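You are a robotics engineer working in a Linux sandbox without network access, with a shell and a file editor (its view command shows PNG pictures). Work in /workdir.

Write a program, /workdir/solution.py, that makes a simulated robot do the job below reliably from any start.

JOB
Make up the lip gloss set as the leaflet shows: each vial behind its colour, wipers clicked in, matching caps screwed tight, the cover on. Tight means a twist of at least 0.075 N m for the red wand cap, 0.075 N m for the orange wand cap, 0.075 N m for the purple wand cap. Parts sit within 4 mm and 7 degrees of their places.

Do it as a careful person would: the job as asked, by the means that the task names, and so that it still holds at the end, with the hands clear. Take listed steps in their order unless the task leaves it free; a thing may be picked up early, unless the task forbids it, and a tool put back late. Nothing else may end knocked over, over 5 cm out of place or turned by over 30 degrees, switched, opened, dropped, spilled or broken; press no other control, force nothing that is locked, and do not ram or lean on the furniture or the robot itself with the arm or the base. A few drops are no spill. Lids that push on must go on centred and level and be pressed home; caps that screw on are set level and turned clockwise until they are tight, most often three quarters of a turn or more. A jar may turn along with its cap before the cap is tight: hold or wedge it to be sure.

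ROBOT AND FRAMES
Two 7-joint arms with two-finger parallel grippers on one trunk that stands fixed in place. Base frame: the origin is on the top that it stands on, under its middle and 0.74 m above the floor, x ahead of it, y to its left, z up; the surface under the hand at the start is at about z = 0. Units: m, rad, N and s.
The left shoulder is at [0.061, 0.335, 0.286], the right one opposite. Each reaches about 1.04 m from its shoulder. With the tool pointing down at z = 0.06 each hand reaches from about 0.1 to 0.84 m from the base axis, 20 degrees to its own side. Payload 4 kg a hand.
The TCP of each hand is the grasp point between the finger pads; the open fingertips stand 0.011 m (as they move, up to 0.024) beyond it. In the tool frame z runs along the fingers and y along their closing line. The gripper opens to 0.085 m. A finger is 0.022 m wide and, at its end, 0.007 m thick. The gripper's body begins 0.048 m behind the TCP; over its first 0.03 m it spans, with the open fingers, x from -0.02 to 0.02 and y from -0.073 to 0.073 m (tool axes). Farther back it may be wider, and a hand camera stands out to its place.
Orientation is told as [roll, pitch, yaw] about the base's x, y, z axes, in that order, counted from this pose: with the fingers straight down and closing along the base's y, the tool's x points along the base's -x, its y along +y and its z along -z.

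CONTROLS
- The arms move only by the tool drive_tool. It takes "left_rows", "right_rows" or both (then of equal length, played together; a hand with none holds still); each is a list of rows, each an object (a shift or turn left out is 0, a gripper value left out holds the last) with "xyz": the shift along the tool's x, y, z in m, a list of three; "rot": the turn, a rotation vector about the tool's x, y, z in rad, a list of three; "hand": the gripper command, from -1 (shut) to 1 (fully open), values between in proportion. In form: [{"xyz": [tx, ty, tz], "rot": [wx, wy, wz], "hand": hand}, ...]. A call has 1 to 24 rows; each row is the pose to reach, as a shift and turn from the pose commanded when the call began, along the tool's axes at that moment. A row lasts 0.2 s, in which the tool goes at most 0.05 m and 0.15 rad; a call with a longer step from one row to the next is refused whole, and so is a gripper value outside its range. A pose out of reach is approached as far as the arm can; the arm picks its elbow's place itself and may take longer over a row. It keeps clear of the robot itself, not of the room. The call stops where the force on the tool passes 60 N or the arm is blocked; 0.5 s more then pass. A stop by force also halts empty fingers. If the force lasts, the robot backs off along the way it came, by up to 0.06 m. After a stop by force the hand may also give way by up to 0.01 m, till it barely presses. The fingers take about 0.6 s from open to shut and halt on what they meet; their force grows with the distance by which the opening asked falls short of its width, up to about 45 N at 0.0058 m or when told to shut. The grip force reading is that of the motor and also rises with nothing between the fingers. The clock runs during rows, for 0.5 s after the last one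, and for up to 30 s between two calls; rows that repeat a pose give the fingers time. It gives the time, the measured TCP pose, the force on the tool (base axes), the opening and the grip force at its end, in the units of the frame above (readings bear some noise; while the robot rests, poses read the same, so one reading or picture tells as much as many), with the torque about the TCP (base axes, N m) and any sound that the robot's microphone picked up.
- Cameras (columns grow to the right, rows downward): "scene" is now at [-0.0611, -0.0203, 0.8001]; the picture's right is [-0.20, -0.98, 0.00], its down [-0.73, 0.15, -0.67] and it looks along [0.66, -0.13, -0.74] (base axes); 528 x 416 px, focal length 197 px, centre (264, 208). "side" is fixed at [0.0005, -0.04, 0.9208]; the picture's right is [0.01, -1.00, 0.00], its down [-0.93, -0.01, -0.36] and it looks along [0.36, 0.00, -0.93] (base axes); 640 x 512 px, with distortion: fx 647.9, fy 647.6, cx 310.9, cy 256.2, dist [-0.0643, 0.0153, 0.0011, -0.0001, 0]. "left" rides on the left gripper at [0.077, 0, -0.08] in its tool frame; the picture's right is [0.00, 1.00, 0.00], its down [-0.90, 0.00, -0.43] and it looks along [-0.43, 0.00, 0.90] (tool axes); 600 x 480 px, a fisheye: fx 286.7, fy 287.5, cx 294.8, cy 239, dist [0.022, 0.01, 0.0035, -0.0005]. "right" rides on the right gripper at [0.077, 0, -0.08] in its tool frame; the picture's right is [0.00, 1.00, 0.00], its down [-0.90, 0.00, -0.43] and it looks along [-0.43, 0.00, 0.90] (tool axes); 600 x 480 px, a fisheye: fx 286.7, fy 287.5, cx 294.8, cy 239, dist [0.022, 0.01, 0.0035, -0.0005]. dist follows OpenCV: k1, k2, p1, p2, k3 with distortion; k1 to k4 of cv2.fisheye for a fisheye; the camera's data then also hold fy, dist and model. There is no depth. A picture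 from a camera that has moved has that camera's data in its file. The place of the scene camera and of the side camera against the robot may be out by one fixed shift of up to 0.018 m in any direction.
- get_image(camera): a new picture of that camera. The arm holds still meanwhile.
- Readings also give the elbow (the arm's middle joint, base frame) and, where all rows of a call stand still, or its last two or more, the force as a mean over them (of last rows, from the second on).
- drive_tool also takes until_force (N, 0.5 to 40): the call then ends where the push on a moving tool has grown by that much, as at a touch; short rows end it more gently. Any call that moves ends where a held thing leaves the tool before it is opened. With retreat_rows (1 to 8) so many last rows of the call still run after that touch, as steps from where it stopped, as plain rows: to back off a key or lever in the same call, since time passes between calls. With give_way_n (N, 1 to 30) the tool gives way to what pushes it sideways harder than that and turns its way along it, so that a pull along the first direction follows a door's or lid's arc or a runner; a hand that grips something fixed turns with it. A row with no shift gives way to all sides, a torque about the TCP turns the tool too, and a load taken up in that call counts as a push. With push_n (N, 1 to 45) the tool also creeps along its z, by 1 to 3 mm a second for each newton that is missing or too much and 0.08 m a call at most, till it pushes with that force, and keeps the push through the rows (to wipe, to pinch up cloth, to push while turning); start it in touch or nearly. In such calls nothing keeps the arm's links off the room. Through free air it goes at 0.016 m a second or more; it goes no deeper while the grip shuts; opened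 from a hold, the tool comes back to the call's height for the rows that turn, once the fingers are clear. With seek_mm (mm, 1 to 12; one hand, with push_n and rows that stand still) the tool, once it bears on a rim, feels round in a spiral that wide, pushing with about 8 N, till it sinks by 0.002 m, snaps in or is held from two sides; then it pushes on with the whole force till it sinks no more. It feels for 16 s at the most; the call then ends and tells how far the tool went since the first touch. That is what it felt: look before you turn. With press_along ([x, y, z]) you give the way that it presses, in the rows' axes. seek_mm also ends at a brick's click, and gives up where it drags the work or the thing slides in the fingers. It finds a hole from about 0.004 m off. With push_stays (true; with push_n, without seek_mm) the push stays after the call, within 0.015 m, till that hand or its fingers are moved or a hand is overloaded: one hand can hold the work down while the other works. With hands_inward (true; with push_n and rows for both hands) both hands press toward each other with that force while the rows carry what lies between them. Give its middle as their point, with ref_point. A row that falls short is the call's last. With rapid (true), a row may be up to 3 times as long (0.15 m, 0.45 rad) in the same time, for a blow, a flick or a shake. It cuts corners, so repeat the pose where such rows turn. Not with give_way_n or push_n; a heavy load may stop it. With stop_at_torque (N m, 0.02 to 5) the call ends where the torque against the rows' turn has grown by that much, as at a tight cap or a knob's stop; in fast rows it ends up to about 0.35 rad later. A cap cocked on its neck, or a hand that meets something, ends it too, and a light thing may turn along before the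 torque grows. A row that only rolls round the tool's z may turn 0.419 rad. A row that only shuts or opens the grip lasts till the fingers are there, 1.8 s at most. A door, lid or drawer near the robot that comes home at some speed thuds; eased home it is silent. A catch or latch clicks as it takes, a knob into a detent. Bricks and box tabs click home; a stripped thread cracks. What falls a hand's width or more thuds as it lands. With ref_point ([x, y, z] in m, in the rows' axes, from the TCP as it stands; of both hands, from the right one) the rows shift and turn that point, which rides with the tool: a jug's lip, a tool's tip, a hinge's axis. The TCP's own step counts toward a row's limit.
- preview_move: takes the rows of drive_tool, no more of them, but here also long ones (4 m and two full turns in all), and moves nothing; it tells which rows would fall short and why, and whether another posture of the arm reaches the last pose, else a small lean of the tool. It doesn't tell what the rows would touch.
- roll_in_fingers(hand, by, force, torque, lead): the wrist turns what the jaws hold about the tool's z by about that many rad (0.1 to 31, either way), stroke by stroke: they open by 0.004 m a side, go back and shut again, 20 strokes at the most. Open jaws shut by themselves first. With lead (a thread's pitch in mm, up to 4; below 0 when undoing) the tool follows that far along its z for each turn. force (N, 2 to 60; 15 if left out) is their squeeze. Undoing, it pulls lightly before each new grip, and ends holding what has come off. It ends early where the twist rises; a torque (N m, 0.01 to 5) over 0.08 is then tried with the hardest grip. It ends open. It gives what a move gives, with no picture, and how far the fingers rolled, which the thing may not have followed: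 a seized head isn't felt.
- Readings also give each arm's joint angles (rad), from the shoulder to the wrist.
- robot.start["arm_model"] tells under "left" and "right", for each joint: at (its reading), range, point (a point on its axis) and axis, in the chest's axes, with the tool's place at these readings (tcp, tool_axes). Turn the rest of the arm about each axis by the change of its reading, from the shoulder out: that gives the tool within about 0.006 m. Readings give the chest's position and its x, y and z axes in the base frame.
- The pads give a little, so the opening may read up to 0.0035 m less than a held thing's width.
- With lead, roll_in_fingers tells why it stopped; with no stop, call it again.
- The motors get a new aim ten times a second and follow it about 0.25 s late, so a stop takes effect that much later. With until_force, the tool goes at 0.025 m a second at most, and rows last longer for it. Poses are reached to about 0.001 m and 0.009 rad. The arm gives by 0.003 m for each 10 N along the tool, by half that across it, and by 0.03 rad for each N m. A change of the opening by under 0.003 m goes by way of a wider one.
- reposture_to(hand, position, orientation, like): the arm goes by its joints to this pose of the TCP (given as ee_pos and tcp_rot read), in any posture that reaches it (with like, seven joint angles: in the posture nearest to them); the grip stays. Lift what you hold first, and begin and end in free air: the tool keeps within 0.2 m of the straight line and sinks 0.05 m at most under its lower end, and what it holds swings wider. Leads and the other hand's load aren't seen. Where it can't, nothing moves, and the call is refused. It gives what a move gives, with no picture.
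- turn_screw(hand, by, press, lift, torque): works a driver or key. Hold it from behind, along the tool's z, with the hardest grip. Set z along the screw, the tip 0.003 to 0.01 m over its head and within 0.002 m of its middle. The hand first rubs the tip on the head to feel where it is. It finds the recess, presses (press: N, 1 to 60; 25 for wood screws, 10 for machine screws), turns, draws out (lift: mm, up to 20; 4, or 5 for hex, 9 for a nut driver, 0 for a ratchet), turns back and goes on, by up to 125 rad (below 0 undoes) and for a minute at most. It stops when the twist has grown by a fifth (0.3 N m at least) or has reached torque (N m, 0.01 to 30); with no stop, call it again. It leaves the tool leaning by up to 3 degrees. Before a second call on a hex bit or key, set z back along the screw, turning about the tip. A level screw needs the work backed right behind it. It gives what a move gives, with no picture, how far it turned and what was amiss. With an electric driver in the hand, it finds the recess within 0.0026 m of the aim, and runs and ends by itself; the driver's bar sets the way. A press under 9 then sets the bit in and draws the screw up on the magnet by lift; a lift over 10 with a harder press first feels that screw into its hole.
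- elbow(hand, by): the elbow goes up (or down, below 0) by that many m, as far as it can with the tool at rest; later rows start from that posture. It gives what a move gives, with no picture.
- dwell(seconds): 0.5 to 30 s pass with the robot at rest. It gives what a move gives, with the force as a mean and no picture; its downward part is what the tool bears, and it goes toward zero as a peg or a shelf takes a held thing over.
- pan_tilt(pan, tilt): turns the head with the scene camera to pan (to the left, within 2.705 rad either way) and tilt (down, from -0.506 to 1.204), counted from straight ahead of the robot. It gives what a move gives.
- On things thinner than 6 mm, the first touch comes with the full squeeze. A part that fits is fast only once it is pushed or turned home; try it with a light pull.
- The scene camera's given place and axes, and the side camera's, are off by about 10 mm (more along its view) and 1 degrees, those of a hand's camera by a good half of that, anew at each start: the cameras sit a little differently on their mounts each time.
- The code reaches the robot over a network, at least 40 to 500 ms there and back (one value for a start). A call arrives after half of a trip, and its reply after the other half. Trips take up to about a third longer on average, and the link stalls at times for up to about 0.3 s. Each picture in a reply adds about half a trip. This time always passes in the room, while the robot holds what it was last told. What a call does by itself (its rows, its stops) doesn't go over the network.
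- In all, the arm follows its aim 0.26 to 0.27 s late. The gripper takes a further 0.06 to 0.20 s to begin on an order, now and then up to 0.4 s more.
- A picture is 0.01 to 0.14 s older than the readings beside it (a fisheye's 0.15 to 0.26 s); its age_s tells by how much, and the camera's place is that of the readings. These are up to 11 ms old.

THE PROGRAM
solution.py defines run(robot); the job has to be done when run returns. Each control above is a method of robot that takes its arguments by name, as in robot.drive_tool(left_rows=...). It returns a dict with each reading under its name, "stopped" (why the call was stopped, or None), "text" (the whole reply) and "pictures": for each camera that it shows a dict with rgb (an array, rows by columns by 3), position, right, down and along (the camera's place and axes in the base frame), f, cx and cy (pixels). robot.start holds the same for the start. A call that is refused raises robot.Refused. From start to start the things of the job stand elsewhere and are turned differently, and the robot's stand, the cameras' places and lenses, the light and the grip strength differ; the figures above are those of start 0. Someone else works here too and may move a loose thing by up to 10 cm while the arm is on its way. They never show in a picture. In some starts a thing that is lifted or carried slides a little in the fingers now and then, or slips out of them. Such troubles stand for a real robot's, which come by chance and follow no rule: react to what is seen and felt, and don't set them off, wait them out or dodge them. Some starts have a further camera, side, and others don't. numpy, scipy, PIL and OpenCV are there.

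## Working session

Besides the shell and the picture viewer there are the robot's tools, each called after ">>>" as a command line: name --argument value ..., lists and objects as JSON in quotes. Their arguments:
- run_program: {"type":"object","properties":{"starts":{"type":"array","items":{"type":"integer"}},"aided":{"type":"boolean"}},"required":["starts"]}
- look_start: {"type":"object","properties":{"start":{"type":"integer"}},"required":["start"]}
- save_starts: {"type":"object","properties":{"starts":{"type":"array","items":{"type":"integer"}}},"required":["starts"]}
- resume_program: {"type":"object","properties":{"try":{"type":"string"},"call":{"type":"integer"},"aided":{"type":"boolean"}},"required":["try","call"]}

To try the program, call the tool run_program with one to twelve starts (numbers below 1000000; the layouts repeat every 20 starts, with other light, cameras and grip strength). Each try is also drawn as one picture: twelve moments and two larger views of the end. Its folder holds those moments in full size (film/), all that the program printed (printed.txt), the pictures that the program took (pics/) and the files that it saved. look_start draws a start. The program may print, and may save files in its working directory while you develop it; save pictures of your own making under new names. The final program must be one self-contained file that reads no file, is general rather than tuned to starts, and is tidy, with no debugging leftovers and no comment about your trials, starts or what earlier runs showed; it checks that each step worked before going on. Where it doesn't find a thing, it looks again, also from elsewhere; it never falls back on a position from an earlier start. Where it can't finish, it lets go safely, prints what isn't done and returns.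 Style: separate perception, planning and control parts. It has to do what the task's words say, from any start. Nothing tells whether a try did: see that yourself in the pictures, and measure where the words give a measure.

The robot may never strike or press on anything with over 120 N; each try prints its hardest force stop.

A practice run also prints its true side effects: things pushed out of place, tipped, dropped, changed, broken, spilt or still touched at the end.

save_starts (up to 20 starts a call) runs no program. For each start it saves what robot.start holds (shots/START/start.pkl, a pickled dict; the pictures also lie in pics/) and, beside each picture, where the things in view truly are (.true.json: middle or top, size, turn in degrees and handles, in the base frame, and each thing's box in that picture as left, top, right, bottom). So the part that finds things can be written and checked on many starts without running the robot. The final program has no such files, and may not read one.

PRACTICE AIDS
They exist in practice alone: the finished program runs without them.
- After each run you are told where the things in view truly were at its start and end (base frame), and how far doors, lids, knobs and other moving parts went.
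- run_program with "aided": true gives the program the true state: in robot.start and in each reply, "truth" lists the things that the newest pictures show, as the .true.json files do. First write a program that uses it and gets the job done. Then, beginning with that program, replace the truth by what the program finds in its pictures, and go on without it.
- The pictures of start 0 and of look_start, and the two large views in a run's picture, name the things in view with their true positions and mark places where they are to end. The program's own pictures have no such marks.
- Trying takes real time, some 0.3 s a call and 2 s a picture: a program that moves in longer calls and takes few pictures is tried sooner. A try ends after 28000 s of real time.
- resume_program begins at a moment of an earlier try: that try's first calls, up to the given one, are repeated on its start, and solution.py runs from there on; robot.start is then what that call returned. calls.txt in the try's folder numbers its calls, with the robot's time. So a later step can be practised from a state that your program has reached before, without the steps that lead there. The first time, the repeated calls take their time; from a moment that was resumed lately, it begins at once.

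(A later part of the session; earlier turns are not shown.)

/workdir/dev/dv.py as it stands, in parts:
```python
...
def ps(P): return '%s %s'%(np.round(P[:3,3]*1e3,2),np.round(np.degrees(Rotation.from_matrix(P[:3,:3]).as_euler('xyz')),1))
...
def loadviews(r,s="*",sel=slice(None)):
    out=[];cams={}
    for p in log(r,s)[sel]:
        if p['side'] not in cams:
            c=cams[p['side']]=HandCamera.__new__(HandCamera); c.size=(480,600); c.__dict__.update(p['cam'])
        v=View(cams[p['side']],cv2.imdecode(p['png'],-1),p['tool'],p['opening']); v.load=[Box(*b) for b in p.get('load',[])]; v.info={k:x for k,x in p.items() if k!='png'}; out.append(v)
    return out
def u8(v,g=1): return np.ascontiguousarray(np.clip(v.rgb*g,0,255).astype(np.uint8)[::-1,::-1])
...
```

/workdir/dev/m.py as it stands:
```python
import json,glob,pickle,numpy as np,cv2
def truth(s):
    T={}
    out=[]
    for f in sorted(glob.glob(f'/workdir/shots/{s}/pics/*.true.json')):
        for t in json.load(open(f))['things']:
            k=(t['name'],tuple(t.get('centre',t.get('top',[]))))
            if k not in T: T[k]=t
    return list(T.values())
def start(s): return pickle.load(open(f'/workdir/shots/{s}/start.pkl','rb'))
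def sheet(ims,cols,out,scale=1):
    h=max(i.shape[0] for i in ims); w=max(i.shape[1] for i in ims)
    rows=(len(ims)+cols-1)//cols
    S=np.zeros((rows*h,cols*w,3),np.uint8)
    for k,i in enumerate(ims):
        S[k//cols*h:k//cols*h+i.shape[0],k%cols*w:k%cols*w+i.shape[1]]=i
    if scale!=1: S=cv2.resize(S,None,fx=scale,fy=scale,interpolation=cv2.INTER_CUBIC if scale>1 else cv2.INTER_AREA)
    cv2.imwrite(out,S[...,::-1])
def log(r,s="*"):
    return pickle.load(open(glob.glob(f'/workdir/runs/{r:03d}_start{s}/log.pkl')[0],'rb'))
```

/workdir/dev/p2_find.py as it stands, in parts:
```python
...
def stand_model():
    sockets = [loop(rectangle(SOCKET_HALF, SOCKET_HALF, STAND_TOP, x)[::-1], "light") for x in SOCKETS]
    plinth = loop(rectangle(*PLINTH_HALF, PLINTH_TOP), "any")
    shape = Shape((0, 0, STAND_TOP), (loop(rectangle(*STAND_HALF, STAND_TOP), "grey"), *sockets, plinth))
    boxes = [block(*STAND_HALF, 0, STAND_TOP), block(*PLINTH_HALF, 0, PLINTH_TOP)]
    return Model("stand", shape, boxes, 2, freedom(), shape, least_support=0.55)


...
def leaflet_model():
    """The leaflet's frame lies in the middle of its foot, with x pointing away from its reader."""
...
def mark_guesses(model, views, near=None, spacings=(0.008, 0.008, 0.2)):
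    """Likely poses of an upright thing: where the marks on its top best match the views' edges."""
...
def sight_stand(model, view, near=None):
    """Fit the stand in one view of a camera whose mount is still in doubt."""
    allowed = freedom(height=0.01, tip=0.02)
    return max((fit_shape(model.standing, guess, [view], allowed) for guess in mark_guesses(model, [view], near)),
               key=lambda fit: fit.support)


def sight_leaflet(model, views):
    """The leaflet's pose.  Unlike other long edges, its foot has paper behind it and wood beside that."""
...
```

```bash
cd /workdir; cat dev/p3_scene.py; cat dev/t18.py | head -60
```

```text
# ======================================================================================
# Perception: what is known of the scene
# ======================================================================================

NEAREST_LEAFLET = shift(0.33, -0.04)
TALLEST_PART = 0.115
COVER_ON_END = 0.15


@dataclass(eq=False)
class Thing:
    """A thing with its pose, which is None while it is lost or held, and the views that showed it."""
    name: str
    model: Model
    pose: np.ndarray = None
    views: tuple = ()
    last_place: tuple = (0.3, 0.0, 0.0)
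    last_axis: tuple = (1.0, 0.0, 0.0)
    doubted_at: np.ndarray = None

    @property
    def middle(self):
        return apply(self.pose, self.model.standing.middle)

    @property
    def boxes(self):
        return [box.moved(self.pose) for box in self.model.boxes]

    @property
    def top(self):
        return max(box.corners()[:, 2].max() for box in self.boxes)

    @property
    def landmarks(self):
        """Its middle and its highest corners, which a good view of the thing shows."""
        corners = self.boxes[0].corners()
        return np.r_[corners[np.argsort(corners[:, 2])[4:]], [self.middle]]

    def turn_round(self):
        """Swap the front and the back, which its outline does not tell apart."""
        self.pose = self.pose @ turn(z=np.pi)
        self.last_axis = self.pose[:3, 0]


def room_boxes(leaflet):
    """The robot's fixed parts, the shelf over the leaflet, the walls behind it and to its left,
    and a safety margin round all of it but its foot."""
    x, y = leaflet[:2, 3]
    shoulders = [block(0.055, 0.055, 0, 0.34).moved(shift(0.061, side * 0.335)) for side in (1, -1)]
    corners = [((-0.2, -0.045, 0), (0.05, 0.045, 0.9)), ((x - 0.02, -1, 0.64), (1, 1, 1)),
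               ((x + 0.22, -1, 0), (1, 1, 1)), ((-1, y + 0.60, 0), (1, 1, 1))]
    margin = block(0, LEAFLET_HALF, 0.07, LEAFLET_HEIGHT).grown(0.013).moved(leaflet @ turn(y=LEAFLET_LEAN))
    return [*shoulders, *(Box(np.eye(4), low, high) for low, high in corners), margin]


class Scene:
    """The things of the job, kept up to date from views."""

    def __init__(self):
        pegs = [block(PEG_RADIUS, PEG_RADIUS, 0, PEG_TOP).moved(shift(*peg)) for peg in PEGS]
        self.leaflet = Thing("leaflet", leaflet_model(), NEAREST_LEAFLET)
        self.stand = Thing("stand", stand_model())
        self.vials = {colour: Thing(f"{colour} vial", vial_model(colour)) for colour in COLOURS}
        self.wipers = {colour: Thing("wiper", wiper_model()) for colour in COLOURS}
        self.caps = {colour: Thing(f"{colour} cap", cap_model(colour)) for colour in COLOURS}
        self.cover = Thing("cover", cover_model())
        self.vial_board = Thing("vial board", board_model(VIAL_FELT_HALF, *pegs))
        self.wand_board = Thing("wand board", board_model(WAND_FELT_HALF, Box(np.eye(4), *RACK_CORNERS)))
        self.parts = [*self.vials.values(), *self.caps.values(), *self.wipers.values(), self.cover]
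        self.seated = {}

    def known(self):
        things = (self.leaflet, self.stand, *self.parts, self.vial_board, self.wand_board)
        return [thing for thing in things if (self.stand if thing in self.seated else thing).pose is not None]

    def screens(self, thing):
        """Boxes that may hide a thing; they are wide enough to blot out its twins and the leaflet's pictures."""
        margins = {thing.name: 0.005, self.leaflet.name: 0.012}
        exempt = [thing, self.cover, *(self.seated if thing is self.stand else ())]
        return [box.grown(margins.get(other.name, 0.0005)) for other in self.known() if other not in exempt
                for box in other.boxes if box.high[2] > BOARD_TOP]

    def skyline(self, held):
        """The height that no resting part rises above.  A cover that has got lost may be standing on its end."""
        lost = self.cover.views and self.cover.pose is None and self.cover not in held
        tops = [part.top for part in self.parts if part.pose is not None]
        return max([COVER_ON_END if lost else TALLEST_PART, *tops])

    def put(self, thing, pose, views=()):
        """Note a thing's pose; what is seated in the stand moves with it."""
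        if thing.model.symmetry == 2 and thing.last_axis @ pose[:3, 0] < 0:
            pose = pose @ turn(z=np.pi)
        thing.pose = on_table(pose) if thing is self.stand else thing.model.settled(pose)
        thing.views, thing.last_place, thing.last_axis = tuple(views), thing.middle, pose[:3, 0]
        if thing is self.stand:
            for part, seat in self.seated.items():
                part.pose = thing.pose @ seat

    def seat(self, thing, seated=True):
        """Note whether a part rides with the stand."""
        self.seated.pop(thing, None)
        if seated:
            self.seated[thing] = inverse(self.stand.pose) @ thing.pose
        self.stand.model.standing.riders = [box.grown(0.0005).moved(seat) for part, seat in self.seated.items()
                                            if part is not self.cover for box in part.model.boxes]

    def lose(self, thing):
        self.seat(thing, False)
        thing.pose = None

    def barred(self, thing):
        """Boxes in which a thing's middle can't be: the leaflet's footprint, the rack, the stand and its parts."""
        boxes = [Box(self.leaflet.pose, (0.012, -LEAFLET_HALF, -1), (LEAFLET_DEPTH, LEAFLET_HALF, 1))]
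        for board in (self.vial_board, self.wand_board):
            if board is not thing and board.pose is not None:
                boxes += [box.grown(0.022 if thing is self.stand else -0.005) for box in board.boxes]
        if thing in self.parts and self.stand.pose is not None:
            boxes += [self.stand.boxes[0].grown(0.005), *(part.boxes[0].grown(-0.002) for part in self.seated)]
        return boxes

    def locate(self, thing, views, near=None, sure=False, decoys=()):
        """Find a thing in views, outside the decoy boxes, and note its pose.  Returns whether it was found."""
        screens, barred = [*self.screens(thing), *decoys], [*self.barred(thing), *decoys]
        fit = search(thing.model, views, screens, barred, thing.pose, near)
        if fit is None or (sure and fit.support < thing.model.sure_support):
            return False
        views = [edges.view for edges in fit.edges]
        if thing is self.stand:
            fit = refine_stand(thing.model, fit.pose, views, screens)
        self.put(thing, fit.pose, views)
        return True

    def touch_up(self, thing, views):
        self.put(thing, refine(thing.model, thing.pose, views, self.screens(thing), 5).pose, views)

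    def locate_all(self, views):
        self.put(self.leaflet, sight_leaflet(self.leaflet.model, views))
        for part in self.parts:
            self.locate(part, views)
        for board, parts in ((self.vial_board, self.vials), (self.wand_board, self.caps)):
            near = np.median([part.last_place for part in parts.values()], 0)
            if self.locate(board, views, near) and apply(inverse(board.pose), near)[1] > 0:
                board.turn_round()

    def missing(self, thing, views):
        """Whether views that show a thing's place fail to show the thing there."""
        shape, screens = thing.model.shape(thing.pose), self.screens(thing)
        fit = fit_shape(shape, thing.pose, views, freedom(0.0003, 0.0003, spin=0.003), screens, 2)
        if len(np.concatenate(fit.hits)) < 16:
            return False
        best = refine_stand(thing.model, thing.pose, views, screens) if thing is self.stand else fit
        return fit.support < 0.7 * thing.model.least_support or length((best.pose - fit.pose)[:3, 3]) > 0.003

    def track(self, thing, views):
        """Find a thing again in close views, and follow the things around it that have been moved.
        Returns whether it was found."""
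        for other in self.known():
            distance = length((other.middle - thing.middle)[:2])
            if other is not thing and other not in self.seated and distance < 0.17:
                beneath = other is self.stand and distance < 0.06
                if self.missing(other, views):
                    self.locate(other, views, other.middle, sure=not beneath)
                elif beneath:
                    self.touch_up(other, views)
        self.seat(thing, False)
        return self.locate(thing, views)

    def confirm(self, thing, view):
        """Whether a new view still shows a thing in its place; if so it joins the fit of its pose.
        A doubt is not raised twice in a row where a closer look has found the thing unmoved."""
        cleared = thing.doubted_at is not None and length(thing.middle - thing.doubted_at) < 0.003
        thing.doubted_at = None
        if not self.missing(thing, [view]):
            self.touch_up(thing, [*thing.views[-4:], view])
        elif not cleared:
            thing.doubted_at = thing.middle
        return thing.doubted_at is None


# replay close fits of fallen things: t18.py run
from dv import *
import re
OFF={'vial':(0,0,.035),'cap':(0,0,-.0097),'wiper':(0,0,.0075),'cover':(0,0,.049),'stand':(0,0,.015)}
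def mkviews(L,idx):
    out=[]
    for k in idx:
        p=L[k]; c=HandCamera.__new__(HandCamera); c.size=(480,600); c.__dict__.update(p['cam'])
        v=View(c,cv2.imdecode(p['png'],-1),p['tool'],p['opening']); v.load=[Box(*b) for b in p['load']]; v.info=p; out.append(v)
    return out
def mkscene(p):
    sc=Scene(); allt=[sc.leaflet,sc.stand,*sc.parts,sc.vial_board,sc.wand_board]; sc.leaflet.pose=None
    for n,P in p['scene']:
        t=next(t for t in allt if t.name==n and t.pose is None); t.pose=P
    return sc
if __name__=='__main__':
  for d in sorted(glob.glob('/workdir/runs/%s_start*/'%sys.argv[1])):
    L=pickle.load(open(d+'log.pkl','rb')); seen=set()
    for line in open(d+'trace.txt'):
        m=re.match(r'  LOC (.*?) \[([\d, ]+)\] True sup (\S+) \S+ \[(.*?)\] \[(.*?)\] ERR (\[.*?\]) yaw \S+ tilt (\d+)',line)
        if not m or int(m[7])<30: continue
        idx=eval(m[2]+','); P=frame(np.array(m[4].split(),float)/1e3,Rotation.from_euler('xyz',np.array(m[5].split(),float),degrees=True).as_matrix())
        key=(m[1],*np.round(P[:2,3]*50))
        if len(idx)!=3 or key in seen: continue
        seen.add(key); V=mkviews(L,idx); sc=mkscene(L[idx[-1]])
        c=[t for t in sc.parts if t.name==m[1] and t.pose is not None]
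        if not c: continue
        th=min(c,key=lambda t:length(t.pose[:3,3]-P[:3,3]))
        if length(th.pose[:3,3]-P[:3,3])>.03: continue
        ok=sc.locate(th,V); ce=apply(th.pose,OFF[th.model.kind])
        t=min([t for t in L[idx[-1]]['truth'] if th.model.kind in t['name'] and 'board' not in t['name']],key=lambda t:length(ce-t['centre']))
        print(d[-8:],m[1],idx[0],'old',m[6],'%.0f'%np.degrees(tilt(P)),'new',ok,np.round((ce-t['centre'])*1e3,1),'%.0f'%np.degrees(tilt(th.pose)),'true',t['tilt'],t['foot_top_z'])
```

```bash
cd /workdir/dev; cat > t49.py <<'E'
from dv import *
V=loadviews(37,88)
print(len(V))
m=leaflet_model(); print('leaflet',ps(sight_leaflet(m,V)))
for g in mark_guesses(m,V): print(' guess',ps(g))
for t in V[-1].info['truth'] if V[-1].info.get('truth') else []: print(t['name'],t['centre'],t.get('yaw'))
sm=stand_model()
for k,v in enumerate(V):
    f=sight_stand(sm,v); print(k,round(f.support,2),ps(f.pose))
cv2.imwrite('/workdir/view/a.png',np.vstack([np.hstack([cv2.resize(u8(v),(400,320)) for v in V[r*4:r*4+4]]) for r in range(3)])[...,::-1])
E
python t49.py; cat ../runs/037_start88/printed.txt | tail -30
```

```text
12
leaflet [124.   4.   0.] [ 0.  0. -1.]
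 guess [124.   4.   0.] [ 0.  0. -1.]
 guess [124.  14.   0.] [ 0.  0. -1.]
 guess [124.  -6.   0.] [ 0.  0. -1.]
 guess [ 152. -208.    0.] [ 0.  0. -1.]
0 0.33 [381.82 331.81  12.33] [ 0.  -0.4 90.2]
1 0.75 [223.76  72.56   5.39] [  0.6  -0.1 147.1]
2 0.95 [223.88  71.29   7.02] [  1.   -0.  147.2]
3 0.94 [223.75  70.27   5.45] [ -1.   -0.8 147. ]
4 0.94 [221.99  61.7    7.51] [ -0.3  -0.  147.5]
5 0.87 [220.96  60.81   7.16] [  1.5  -0.6 146.9]
6 0.45 [ 463.43 -308.61    2.46] [ 0.1 -0.1 88. ]
7 0.5 [ 231.28 -248.11    2.7 ] [  0.4  -0.5 107.5]
8 0.83 [213.33  67.38  -4.64] [ -0.3   0.4 147.2]
9 0.92 [210.51  69.11 -10.03] [ -1.   -1.2 147.2]
10 0.78 [213.06  64.92  -8.25] [ -0.1  -2.2 147.4]
11 0.53 [ 515.  -136.8    6.1] [-1.6 -0.3 89.5]
Trying again: the right camera's pictures of the stand disagree
Trying again: the right camera's pictures of the stand disagree
Trying again: the right camera's pictures of the stand disagree
Trying again: the right camera's pictures of the stand disagree
Trying again: the right camera's pictures of the stand disagree
Trying again: the right camera's pictures of the stand disagree
Trying again: the right camera's pictures of the stand disagree
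Stopped, as the right camera's pictures of the stand disagree.
Trying again: the right arm has no clear way
Trying again: the right arm has no clear way
Trying again: the right arm has no clear way
Trying again: the right arm has no clear way
Trying again: the right arm has no clear way
Trying again: the right arm has no clear way
Trying again: the right arm has no clear way
Still to do: calibrate the right camera; calibrate the left camera; find the parts; bring the stand within reach; read the stand's labels; stand the red vial behind its colour; stand the orange vial behind its colour; stand the purple vial behind its colour; click a wiper into the red vial; click a wiper into the orange vial; click a wiper into the purple vial; screw the red cap tight; screw the orange cap tight; screw the purple cap tight; put the cover on.
```

```bash
cd /workdir/dev; cat p4_plan.py
```

```text
# ======================================================================================
# Planning: reach and clearance
# ======================================================================================

UPPER_ARM, FOREARM, HAND_LENGTH = 0.421, 0.3143, 0.3095
WRIST_SPAN = (0.262, 0.715)
JOINT_LIMITS = np.array([2.9, 2.1, 2.9, 2.5, 2.9, 1.95, 2.9])
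SWIVELS = (0.0, 0.35, -0.35, 0.7, -0.7)
DETOUR_SPREADS = (1.0, 0.6, 1.0, 0.6, 0.3, 0.6, 2.0)
LINK_RADII = np.array([0.055, 0.055, 0.075, 0.06, 0.055, 0.055, 0.055, 0.055])
HEADROOM = 0.012
SLIDE_ROOM = 0.01
TABLE = Box(np.eye(4), (-1, -1, -1), (1, 1, 0))


def hand_boxes(opening):
    """The whole hand with its wrist and its camera, in the tool frame."""
    camera = Box(np.eye(4), (0.04, -0.025, -0.13), (0.11, 0.025, -0.062))
    return [*finger_boxes(opening), block(0.045, 0.045, -0.36, -0.078), camera]


def with_slide_room(boxes):
    return [Box(box.pose, box.low - SLIDE_ROOM * UP, box.high) for box in boxes]


class Solid:
    """Boxes stacked into arrays, for quick tests of distance."""

    def __init__(self, boxes):
        self.axes = np.array([box.pose[:3, :3].T for box in boxes])
        self.middles = np.array([apply(box.pose, np.add(box.low, box.high) / 2) for box in boxes])
        self.halves = np.array([np.subtract(box.high, box.low) / 2 for box in boxes])

    def distance(self, points):
        beyond = abs(np.einsum("bij,pbj->pbi", self.axes, points[:, None] - self.middles)) - self.halves
        return length(np.maximum(beyond, 0)).min(1)

    def lowest(self, pose):
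        return (apply(pose, self.middles)[:, 2] - (abs(self.axes @ pose[2, :3]) * self.halves).sum(1)).min()

    def gap(self, pose, other):
        """The gap, by separating axes, between this solid at a pose and another; below zero if they overlap."""
        mine, theirs = np.broadcast_arrays((self.axes @ pose[:3, :3].T)[:, None], other.axes)
        crossed = np.cross(mine[:, :, :, None], theirs[:, :, None]).reshape(*mine.shape[:2], 9, 3)
        axes = np.concatenate([mine, theirs, unit(crossed + 1e-6 * mine[:, :, :1])], 2)
        apart = abs(axes @ (other.middles - apply(pose, self.middles)[:, None])[..., None])
        apart -= abs(axes @ mine.swapaxes(2, 3)) @ self.halves[:, None, :, None]
        apart -= abs(axes @ theirs.swapaxes(2, 3)) @ other.halves[..., None]
        return apart.max((2, 3)).min()

    def stands_free(self, pose, other, margin):
        """Whether this solid, resting at a pose, has so much room on all sides."""
        return all(self.gap(shift(*offset) @ pose, other) > 0 for offset in circle(margin, 0.005, 6))


def roll_bend_roll(pose, sense):
    """A turn as three angles about z, y and z, with the middle one of the given sign."""
    return (np.arctan2(sense * pose[1, 2], sense * pose[0, 2]), sense * tilt(pose),
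            np.arctan2(sense * pose[2, 1], -sense * pose[2, 0]))


class Reach:
    """An arm's kinematics."""

    def __init__(self, model, chest):
        self.shoulder = np.add(chest, [*model["point"][0][:2], model["point"][1][2]])
        sign = -np.sign(model["axis"][0][2])
        self.signs = np.array([-sign, 1, sign, 1, sign, 1, sign])
        self.park = tool_pose((0.31, 0.42 * sign, 0.17), -2.0 * sign)

    def bearing(self, point):
        return np.arctan2(point[1] - self.shoulder[1], point[0] - self.shoulder[0])

    def wrist(self, tool):
        return tool[:3, 3] - HAND_LENGTH * tool[:3, 2] - self.shoulder

    def posture(self, tool, swivel=0.0):
        """The joint angles for a tool pose, with the elbow swivelled from its highest place."""
        wrist = self.wrist(tool)
        bend = np.clip((wrist @ wrist - UPPER_ARM ** 2 - FOREARM ** 2) / (2 * UPPER_ARM * FOREARM), -1, 1)
        elbow = np.arccos(bend)
        lift = np.arctan2(length(wrist[:2]), wrist[2]) - np.arctan2(FOREARM * np.sin(elbow), UPPER_ARM + FOREARM * bend)
        upper = turn(*swivel * unit(wrist)) @ turn(z=np.arctan2(wrist[1], wrist[0])) @ turn(y=lift)
        hand = inverse(upper @ turn(y=elbow)) @ tool @ turn(z=np.pi)
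        return self.signs * (*roll_bend_roll(upper, np.copysign(1, -upper[2, 0])), elbow,
                             *roll_bend_roll(hand, np.copysign(1, hand[0, 2])))

    def chain(self, joints):
        """The tool pose, and points along the links that go with LINK_RADII."""
        q = self.signs * joints
        elbow = shift(*self.shoulder) @ turn(z=q[0]) @ turn(y=q[1]) @ shift(z=UPPER_ARM)
        wrist = elbow @ turn(z=q[2]) @ turn(y=q[3]) @ shift(z=FOREARM)
        tool = wrist @ turn(z=q[4]) @ turn(y=q[5]) @ turn(z=q[6] + np.pi) @ shift(z=HAND_LENGTH)
        return tool, np.r_[np.linspace(self.shoulder, elbow[:3, 3], 6)[3:5], np.linspace(elbow[:3, 3], wrist[:3, 3], 6)]

    def strain(self, tool, joints):
        """How awkward a posture is; infinite where it is out of reach."""
        wrist, twist = self.wrist(tool), abs(joints[6])
        span = length(wrist)
        if not WRIST_SPAN[0] < span < WRIST_SPAN[1] or (abs(joints) > JOINT_LIMITS).any():
            return np.inf
        cramped = ramp(span, 0.278, WRIST_SPAN[0]) + 3 * ramp(wrist[0], 0.02, -0.15)
        return 0.1 * twist + ramp(twist, 2.1, 2.9) + cramped + ramp(span, 0.55, 0.72)


class Space:
    """The free room around one arm with a given hand and load.  It travels above the skyline of the parts."""

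    def __init__(self, reach, body, obstacles, skyline):
        self.reach, self.body, self.obstacles, self.skyline = reach, Solid(body), Solid(obstacles), skyline

    def aloft(self, tool):
        """The pose, raised as far as needed to pass over all the parts."""
        return raised(tool, max(0.0, self.skyline + HEADROOM - self.body.lowest(tool)))

    def link_gap(self, points):
        return (self.obstacles.distance(points) - LINK_RADII).min()

    def posture(self, tool):
        """Joint angles for a pose that keep the links clear, with their strain; or None and infinity."""
        for swivel in SWIVELS:
            joints = self.reach.posture(tool, swivel)
            strain = self.reach.strain(tool, joints)
            if strain == np.inf:
                break
            if self.link_gap(self.reach.chain(joints)[1]) > 0:
                return joints, strain + abs(swivel)
        return None, np.inf

    def cost(self, tool):
        """How hard it is to bring the tool straight down to a pose; infinite where it can't be done."""
        strain = max(self.posture(tool)[1], self.posture(self.aloft(tool))[1])
        gap = self.body.gap(tool, self.obstacles) if strain < np.inf else 0.0
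        return strain + 2 * ramp(gap, 0.005, 0) + 0.5 * ramp(gap, 0.015, 0) if gap > 0.0005 else np.inf

    def admits(self, tools, margin):
        """Whether the tool may pass through all of these poses."""
        return all(self.body.gap(tool, self.obstacles) > margin and self.posture(tool)[1] < np.inf for tool in tools)

    def gap(self, joints):
        tool, points = self.reach.chain(joints)
        return min(self.link_gap(points), self.body.gap(tool, self.obstacles), self.body.lowest(tool) - self.skyline)

    def detours(self, start, end):
        """Lists of postures by way of which a move may succeed, the plainest first."""
        yield []
        halfway = self.aloft(self.reach.chain((start + end) / 2)[0])
        for tool in (*(shift(x, 0, 0.01) @ halfway for x in (0, -0.06, 0.06, -0.12, 0.12)),
                     self.aloft(self.reach.park)):
            joints = self.posture(tool)[0]
            if joints is not None:
                yield from ([np.r_[joints[:6], other[6]]] for other in (joints, start, end))
        chance = np.random.default_rng(0)
        for spread, count in itertools.product(np.linspace(0.03, 0.5, 300), (1, 2)):
            stops = np.linspace(start, end, count + 2)[1:-1] + spread * chance.normal(0, DETOUR_SPREADS, (count, 7))
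            if (abs(stops) < JOINT_LIMITS).all():
                yield list(stops)

    def route(self, start, goal, tries=None):
        """Postures that lead by straight lines in the joints to a pose, or None if so many tries find none."""
        end = self.posture(goal)[0]
        if end is None:
            return None
        least_gap = min(0, self.gap(start), self.gap(end)) - 0.004
        for stops in itertools.islice(self.detours(start, end), tries):
            way = np.concatenate([np.linspace(*leg, 14) for leg in zip([start, *stops], [*stops, end])])
            if all(self.gap(joints) > least_gap for joints in (*stops, *way)):
                return [*stops, end]
        return None


# ======================================================================================
# Planning: grips, seats and viewpoints
# ======================================================================================

@dataclass
class Grip:
    """A way to hold a thing, with so much force.  The middle of the fingertips lies at a height on the
    thing's axis, or shy of it.  The hand leans from that axis, is turned about it (yaw) and is twisted
    about its own axis by so many degrees; it may also be set aside, across the width of its fingers.
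    A wall is held off the axis by an offset, and the fingers have to be slid over it."""
    width: float
    force: float
    height: float
    lean: float = 0.0
    shy: float = 0.0
    yaw: float = 0.0
    twist: float = 0.0
    aside: float = 0.0
    play: float = 0.015
    offset: float = 0.0

    @property
    def opening(self):
        return self.width + self.play

    @property
    def insecurity(self):
        return 20 * np.hypot(self.shy, self.aside) + 0.02 * (self.twist % 90)

    def tools(self):
        """The tool's poses in the thing's frame, with the camera on either side."""
        lean, yaw, twist = np.radians((self.lean, self.yaw, self.twist))
        tips = turn(z=yaw) @ tool_pose((self.shy, self.offset, self.height), 0, lean) @ turn(z=twist)
        return [tips @ shift(self.aside, 0, -fingertip_reach(self.width)) @ spin for spin in spins(2 if lean else 1)]


GRIPS = {
    "vial": [Grip(0.022, 22, *hold) for hold in ((0.032,), (0.034, 20, -0.003), (0.037, 35, -0.004), (0.046, 45),
                                                 (0.046, 56, -0.002))],
    "wiper": [Grip(0.014, 12, *hold) for hold in ((0.007,), (0.007, 20), (0.0075, 35, 0.0015), (0.009, 35, 0.0015),
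                                                  (0.0075, 35, 0.0036), (0.008, 45, 0.0024), (0.009, 56, 0.0005))],
    "cap": [Grip(0.022, 20, *hold) for hold in ((0.008,), (0.009, 20, -0.003), (0.011, 35, -0.003), (0.014, 45),
                                                (0.016, 56, -0.002))],
    "cover": [Grip(0.042, 25, *hold, play=0.018) for hold in ((0.068,), (0.079, 20), (0.086, 35))],
    "stand": [Grip(0.036, 38, height, lean, shy)
              for height, lean in ((0.015, 0), (0.019, 25), (0.022, 45)) for shy in (0, 0.03)]
    + [Grip(0.061, 38, *hold, yaw=90, play=0.011) for hold in ((0.028, 35, -0.006), (0.0288, 45, -0.0078))],
}

# Grips that serve only to lift a fallen part out of a tight place.
PINCHES = {
    "vial": [Grip(0.022, 22, *hold, play=0.01) for hold in lattice((0.012, 0.03, 0.05), (65, 90, 115), (-0.004, 0.001))]
    + [Grip(VIAL_HEIGHT, 22, VIAL_HEIGHT / 2, 90, -0.004, twist=90, aside=aside, play=0.013)
       for aside in (-0.005, 0, 0.005)],
    "cap": [Grip(0.022, 20, *hold, play=0.01) for hold in lattice((0.006, 0.022), (60, 85, 110), (-0.005, -0.001))],
    "wiper": [Grip(0.0155, 12, 0.009, lean, shy, twist=twist, aside=aside, play=0.01)
              for lean, shy in ((54, 0), (79, -0.002), (104, 0))
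              for twist, aside in lattice((0, 45, 90, 135), (-0.006, 0, 0.006))],
    "cover": [Grip(0.042, 25, *hold, play=0.018)
              for hold in ((0.073, 45, 0.04), (0.049, 90, 0.035), (0.025, 135, 0.04), (0.03, 180, 0))]
    + [Grip(COVER_WALL, 40, *hold, yaw=90, offset=end * (COVER_HALF[0] - COVER_WALL / 2)) for end in (1, -1)
       for hold in ((-0.0014, 110, -0.0122), (0.0034, 122, -0.0102), (0.0087, 135, -0.0082), (0.0155, 148, -0.0067))],
}


@dataclass
class Seat:
    """Where a part ends, in the stand's frame, and three heights above that place: the one where it
    enters, the one where the close fit begins, and the highest at which it may be let go.
    It is set down with the given force."""
    pose: np.ndarray
    entry: float
    catch: float
    rest: float
    force: float = 4.0

    def holds(self, stand, pose):
        offset = inverse(stand @ self.pose) @ pose
        return length(offset[:2, 3]) < 0.003 and -0.003 < offset[2, 3] < self.rest and tilt(offset) < 0.25


OPEN_SEAT = Seat(np.eye(4), 0.004, 0.004, 0.03)


def vial_seat(socket):
    depth = STAND_TOP - SOCKET_FLOOR
    return Seat(shift(socket, 0, SOCKET_FLOOR), depth, depth, 0.004)


def wiper_seat(socket):
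    depth = VIAL_HEIGHT - WIPER_SEAT
    return Seat(shift(socket, 0, SOCKET_FLOOR + WIPER_SEAT), depth, depth, 0.009)


def cap_seat(socket):
    depth = WIPER_SEAT + WIPER_HEIGHT - CAP_SEAT
    return Seat(shift(socket, 0, SOCKET_FLOOR + CAP_SEAT), depth + WAND_LENGTH, depth, CAP_RESTING - CAP_SEAT + 0.0025)


def cover_seat():
    caps_top = SOCKET_FLOOR + CAP_SEAT + CAP_HEIGHT
    return Seat(shift(z=PLINTH_TOP), caps_top - PLINTH_TOP, STAND_TOP - PLINTH_TOP, 0.004, force=10)


def equivalents(model, pose):
    """The poses in which a thing is the same as in this one; for a round thing, two have y level."""
    if model.symmetry > 4:
        pose = shift(*pose[:3, 3]) @ turn(z=fall_line(pose)) @ turn(y=tilt(pose))
    return [pose @ spin for spin in spins(model.symmetry)]


def between_pads(held):
    """A thing's pose in the tool frame once the pads have centred it and squared it to themselves."""
    squared = shift(held[0, 3], 0, held[2, 3]) @ turn(y=np.arctan2(held[0, 2], held[2, 2]))
    return max((squared @ spin for spin in spins(4)), key=lambda pose: pose[:3, 0] @ held[:3, 0])


def all_grips(model):
    return GRIPS[model.kind] + PINCHES.get(model.kind, [])


def points_down(tool):
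    return tool[2, 2] < -0.5 and abs(tool[2, 1]) < 0.6


def turning(model, picks, attitude):
    """Those picks with which the hand still points down once the thing is turned to an attitude."""
    poses = equivalents(model, attitude)
    return [pick for pick in picks if any(points_down(pose @ inverse(pick.held)) for pose in poses)]


@dataclass
class Pick:
    """A way to take up a thing: the tool's pose, and the thing's pose in the tool frame."""
    cost: float
    arm: "Arm"
    grip: Grip
    tool: np.ndarray
    held: np.ndarray


class Planner:
    """Chooses hands, grips and viewpoints.  While one arm works, the other is parked."""

    def __init__(self, scene, arms):
        self.scene, self.arms = scene, arms
        self.spurned = []

    def space(self, arm, opening=None, load=None, ignored=()):
        obstacles = [box for thing in self.scene.known() if thing not in ignored for box in thing.boxes]
        obstacles += [TABLE, *room_boxes(self.scene.leaflet.pose)]
        for other in self.arms:
            if other is not arm:
                points = other.reach.chain(other.reach.posture(other.reach.park))[1]
                obstacles += [block(0.06, 0.06, -0.06, 0.06).moved(shift(*point)) for point in points]
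                obstacles += [box.grown(0.015).moved(other.reach.park) for box in hand_boxes(other.opening)]
        if load is None:
            load = with_slide_room(arm.load_boxes)
        skyline = self.scene.skyline([other.load.thing for other in self.arms if other.load])
        return Space(arm.reach, hand_boxes(arm.opening if opening is None else opening) + load, obstacles, skyline)

    @contextmanager
    def trying(self, tool):
        """Remember a tool pose as one to avoid, unless the enclosed moves succeed."""
        self.spurned.append(tool)
        yield
        self.spurned.pop()

    def distaste(self, tool):
        """A penalty for tool poses like one that has led to a setback; after two they are ruled out."""
        count = sum(length(tool[:3, 3] - other[:3, 3]) < 0.02 and length(rotation_vector(inverse(other) @ tool)) < 0.25
                    for other in self.spurned)
        return 1.5 * count if count < 2 else np.inf

    def easiest(self, space, tools):
        """The cheapest of some tool poses to come down to, with its cost."""
        costs = [space.cost(tool) + self.distaste(tool) + 3 * abs(tool[2, 1]) + 4 * (1 + tool[2, 2])
                 if points_down(tool) else np.inf for tool in tools]
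        return min(costs), tools[np.argmin(costs)]

    def placing(self, arm, thing, held, opening, goal):
        """The cost and the tool pose of setting down a thing that is held in a given way."""
        hosts = [other for other in self.scene.seated if length(other.pose[:2, 3] - goal[:2, 3]) < 0.005]
        return self.easiest(self.space(arm, opening, [], [thing, *hosts]),
                            [pose @ inverse(held) for pose in equivalents(thing.model, goal)])

    def picks(self, thing, pose, grips, favourite=None):
        """The ways in which a hand can take hold of a thing at a pose, the easiest first."""
        picks = []
        for grip, arm in itertools.product(grips, self.arms):
            space = self.space(arm, grip.opening, finger_boxes(grip.width), [thing])
            for grasp in grip.tools():
                cost, tool = self.easiest(space, [same @ grasp for same in equivalents(thing.model, pose)])
                cost += grip.insecurity + 2.5 * length(arm.reach.wrist(tool)) + 0.3 * (arm is not favourite)
                if cost < np.inf:
                    picks.append(Pick(cost, arm, grip, tool, inverse(grasp)))
        return sorted(picks, key=lambda pick: pick.cost)

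    def carrying(self, thing, pick, tool):
        """The cost of lifting a thing over the other parts and carrying it to a tool pose."""
        load = with_slide_room(box.moved(pick.held) for box in thing.model.boxes)
        space = self.space(pick.arm, pick.grip.width, load, [thing])
        start, end = (space.posture(space.aloft(pose))[0] for pose in (pick.tool, tool))
        if start is None or end is None:
            return np.inf
        return 0.0 if space.route(start, space.aloft(tool), 80) else 5.0

    def easiest_carry(self, thing, picks, goal):
        """Of some ways to take up a thing, the easiest that brings it to a goal (or None), after its cost."""
        least, best = np.inf, None
        for pick in picks:
            if pick.cost < least:
                cost, tool = self.placing(pick.arm, thing, pick.held, pick.grip.opening, goal)
                if pick.cost + cost < least:
                    cost += self.carrying(thing, pick, tool)
                if pick.cost + cost < least:
                    least, best = pick.cost + cost, pick
        return least, best

    def pick(self, thing, goal, favourite):
        return self.easiest_carry(thing, self.picks(thing, thing.pose, GRIPS[thing.model.kind], favourite), goal)[1]

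    def staging(self, thing, places, favourite):
        """A way to take up a thing, and the first of some places that it can then be brought to; or None."""
        picks = self.picks(thing, thing.pose, all_grips(thing.model), favourite)
        for place in itertools.islice(places, 12 if picks else 0):
            pick = self.easiest_carry(thing, picks, place)[1]
            if pick:
                return pick, place
        return None

    def overhead(self, thing, height, opening, arms, twist=0.0):
        """An arm and a pose, straight down with the fingertips at a height on a thing's axis, or None.
        The twist is the turn from the middle of the wrist's range that would suit best."""
        place = (*thing.middle[:2], height + fingertip_reach(opening))
        for arm in arms:
            space = self.space(arm, opening, [], [other for other in self.scene.known()
                                                  if length(other.middle[:2] - place[:2]) < 0.005])
            tools = {extra: tool_pose(place, arm.reach.bearing(place) + np.pi + twist + extra)
                     for extra in np.linspace(-3, 3, 13)}
            cost, extra = min((space.cost(tool) + self.distaste(tool) + 0.3 * abs(extra), extra)
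                              for extra, tool in tools.items())
            if cost < np.inf:
                return arm, tools[extra]
        return None

    def viewpoint(self, arm, points, screens, cost, height=0.14):
        """The cost and the tool pose of the cheapest viewpoint that shows some points."""
        space, middle = self.space(arm), np.mean(points, 0)
        offsets = np.linspace(-0.2, 0.2, 11)
        tools = [arm.pose] if space.body.lowest(arm.pose) > space.skyline else []
        for spin in spins(12):
            above = space.aloft(shift(*middle[:2], height) @ spin @ TOOL_DOWN)
            tools += [shift(*offset) @ above for offset in lattice(offsets, offsets)]
        costs, best = [cost(tool) for tool in tools], (np.inf, None)
        for k in np.argsort(costs):
            if costs[k] >= best[0]:
                break
            total = costs[k] + 0.5 * space.posture(tools[k])[1] + self.distaste(tools[k])
            if total < best[0] and space.body.gap(tools[k], space.obstacles) > 0.01:
                seen = Viewpoint(arm.camera, tools[k], arm.opening, arm.load_boxes).shows(points, screens)
                total += 6 * (1 - seen.mean())
                if total < best[0] and seen.any():
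                    best = total, tools[k]
        return best

    def close_view(self, arms, points, screens, views):
        """An arm and a pose that show some points from near by and from another side than the views do."""
        middle = np.mean(points, 0)

        def cost_for(arm):
            here = arm.pose

            def cost(tool):
                camera = tool @ arm.camera.mount
                sight = middle - camera[:3, 3]
                parallax = min((length(unit(sight) - unit(middle - view.eye)) for view in views), default=1.0)
                effort = 2 * length(tool[:3, 3] - here[:3, 3]) + 0.2 * length(tool[:3, 0] - here[:3, 0])
                return 10 * length(sight) + 2 * (1 - unit(sight) @ camera[:3, 2]) + 3 * ramp(parallax, 0.6, 0) + effort
            return cost

        options = [(*self.viewpoint(arm, points, screens, cost_for(arm)), arm) for arm in arms]
        _, tool, arm = min(options, key=lambda option: option[0])
        return arm, tool

    def calibration_views(self, arm):
        """Poses that show the stand from different sides and heights, with the hand turned in between."""
        stand = self.scene.stand
        points = apply(stand.pose, rectangle(*STAND_HALF, STAND_TOP))
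        for twist, aside, height in ((1.6, 0.1, 0.14), (0.8, -0.1, 0.19), (0.0, 0.0, 0.14), (-0.8, 0.1, 0.19),
                                     (-1.6, -0.1, 0.14)):
            yaw = arm.reach.bearing(stand.middle) + np.pi + twist * arm.reach.signs[6]
            ideal = tool_pose((*stand.middle[:2], height), yaw) @ shift(-0.02, aside)
            tool = self.viewpoint(arm, points, self.scene.screens(stand), height=height, cost=lambda tool: (
                15 * length(tool[:3, 3] - ideal[:3, 3]) + 2 * length(tool[:3, 0] - ideal[:3, 0])))[1]
            if tool is not None:
                yield tool

    def workable(self, stand, most_cost=1.0):
        """Whether both hands can come straight down over all the sockets of a stand at this pose."""
        ignored = [self.scene.stand, *self.scene.seated]
        for arm in self.arms:
            space = self.space(arm, 0.034, [], ignored)
            for socket, height in itertools.product(SOCKETS[::2], (0.11, 0.2)):
                place = apply(stand, (socket, 0, height))
                yaws = arm.reach.bearing(place) + np.pi + np.array([-1, 0, 1])
                if length(place[:2]) < 0.15 or min(space.cost(tool_pose(place, yaw)) for yaw in yaws) > most_cost:
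                    return False
        return True

    def free_places(self, thing, attitude, yaws=(0, 30, -30, 60, -60, 90), step=0.02, boards=()):
        """Free poses on the table or on some boards for a thing, given by its pose at the origin; the nearest first."""
        body = Solid(thing.model.boxes)
        obstacles = self.space(self.arms[0], ignored=[thing, *self.scene.seated]).obstacles
        corners = np.concatenate([box.corners() for box in thing.model.boxes])
        places = lattice(np.arange(0.16, 0.45, step), np.arange(-0.3, 0.43, step), np.radians(yaws))
        for x, y, yaw in sorted(places, key=lambda p: length(p[:2] - thing.last_place[:2]) + 0.03 * abs(p[2])):
            pose = shift(x, y) @ turn(z=yaw) @ attitude
            if any(board.distance(apply(pose, corners) * (1, 1, 0)).max() < 0.001 for board in boards):
                pose = raised(pose, BOARD_TOP)
            if body.stands_free(pose, obstacles, 0.025):
                yield pose

    def open_places(self, thing, attitude):
        boards = [other.boxes[0] for other in self.scene.known() if other.model.kind == "board"]
        return self.free_places(thing, attitude, range(-135, 181, 45), 0.04, boards)

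    def resting_places(self, load):
        """Where a load can be left: where it came from, else on the table, upright or sloping down to it."""
        yield load.origin
        model = load.thing.model
        slopes = (0, 90) if model.axis[:, 2].min() == 0 else (90, 50)
        for attitude in (*(turn(y=angle) for angle in np.radians(slopes)), *model.tumbles):
            yield from itertools.islice(self.open_places(load.thing, model.resting(attitude)), 60)

    def lying_places(self, thing, goal):
        """Free poses on its side from which a part can be brought to a goal in one move."""
        grips = [grip for grip in GRIPS[thing.model.kind] if grip.lean >= 45]
        for place in self.open_places(thing, thing.model.lying):
            if all(self.easiest_carry(thing, self.picks(thing, place @ turn(x=skew), grips), goal)[1]
                   for skew in (-0.2, 0.2)):
                yield place

    def righting_places(self, thing, attitude, following):
        """Free poses in one attitude to which a box can be brought, and from which it can be turned to the
        following attitude; of the nearest few, the easiest first."""
        model, options = thing.model, []
        picks = self.picks(thing, thing.pose, all_grips(model))
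        for place in self.open_places(thing, model.resting(attitude)) if turning(model, picks, attitude) else ():
            cost = self.easiest_carry(thing, turning(model, picks, attitude), place)[0]
            if cost < np.inf:
                onward = turning(model, self.picks(thing, place, all_grips(model)), following)
                options += [(cost + pick.cost, place) for pick in onward[:1]]
            if len(options) == 16:
                break
        return [place for _, place in sorted(options, key=lambda option: option[0])]

    def stopovers(self, thing, goal):
        """Series of places by way of which a part can reach a goal, the shortest way first."""
        if thing.model.tumbles:
            attitudes = (np.eye(4), np.eye(4), *thing.model.tumbles)
            yield from (self.righting_places(thing, *pair) for pair in zip(attitudes[1:], attitudes))
        else:
            yield self.lying_places(thing, goal)

    def exits(self, thing):
        """Level shifts that bring a fallen part into the open without hitting anything, the shortest first."""
        body, obstacles = Solid(thing.model.boxes), self.space(self.arms[0], ignored=[thing]).obstacles
        pose = equivalents(thing.model, thing.pose)[0]
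        least_gap = min(0, body.gap(raised(pose, 0.005), obstacles)) - 0.002
        ways = apply(turn(z=fall_line(pose)), circle(1.0, 0, 24))
        for distance in np.arange(0.01, 0.2, 0.01):
            ways = [way for way in ways if body.gap(shift(*distance * way + 0.005 * UP) @ pose, obstacles) > least_gap]
            for way in ways if distance > 0.025 else ():
                place = shift(*distance * way) @ pose
                if body.stands_free(place, obstacles, 0.02):
                    if not thing.model.tumbles or self.picks(thing, place, all_grips(thing.model)):
                        yield distance * way

    def shove(self, thing):
        """An arm, and the ends of a stroke of its shut fingers that pushes a fallen part into the open; or None."""
        fingers, body = Solid(finger_boxes(0)), Solid(thing.boxes)
        spaces = {arm: self.space(arm, 0.0, [], [thing]) for arm in self.arms}
        middle = apply(thing.pose, thing.model.bare.middle)
        for way in itertools.islice(self.exits(thing), 60):
            for lean, height, spin in itertools.product((0, 0.35, 0.7), (-0.003, 0.004), spins(8)):
                tips = shift(*middle + height * UP) @ spin @ tool_pose((0, 0, 0), np.arctan2(way[1], way[0]), lean)
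                start = tips @ shift(z=-fingertip_reach(0))
                while fingers.gap(start, body) < 0.003:
                    start = shift(*-0.002 * unit(way)) @ start
                end = shift(*way + 0.003 * unit(way)) @ start
                for arm, space in spaces.items():
                    clear = space.admits(np.linspace(start, end, 9), 0.001) and space.cost(start) < np.inf
                    if clear and not self.distaste(start):
                        return arm, start, end
        return None
```

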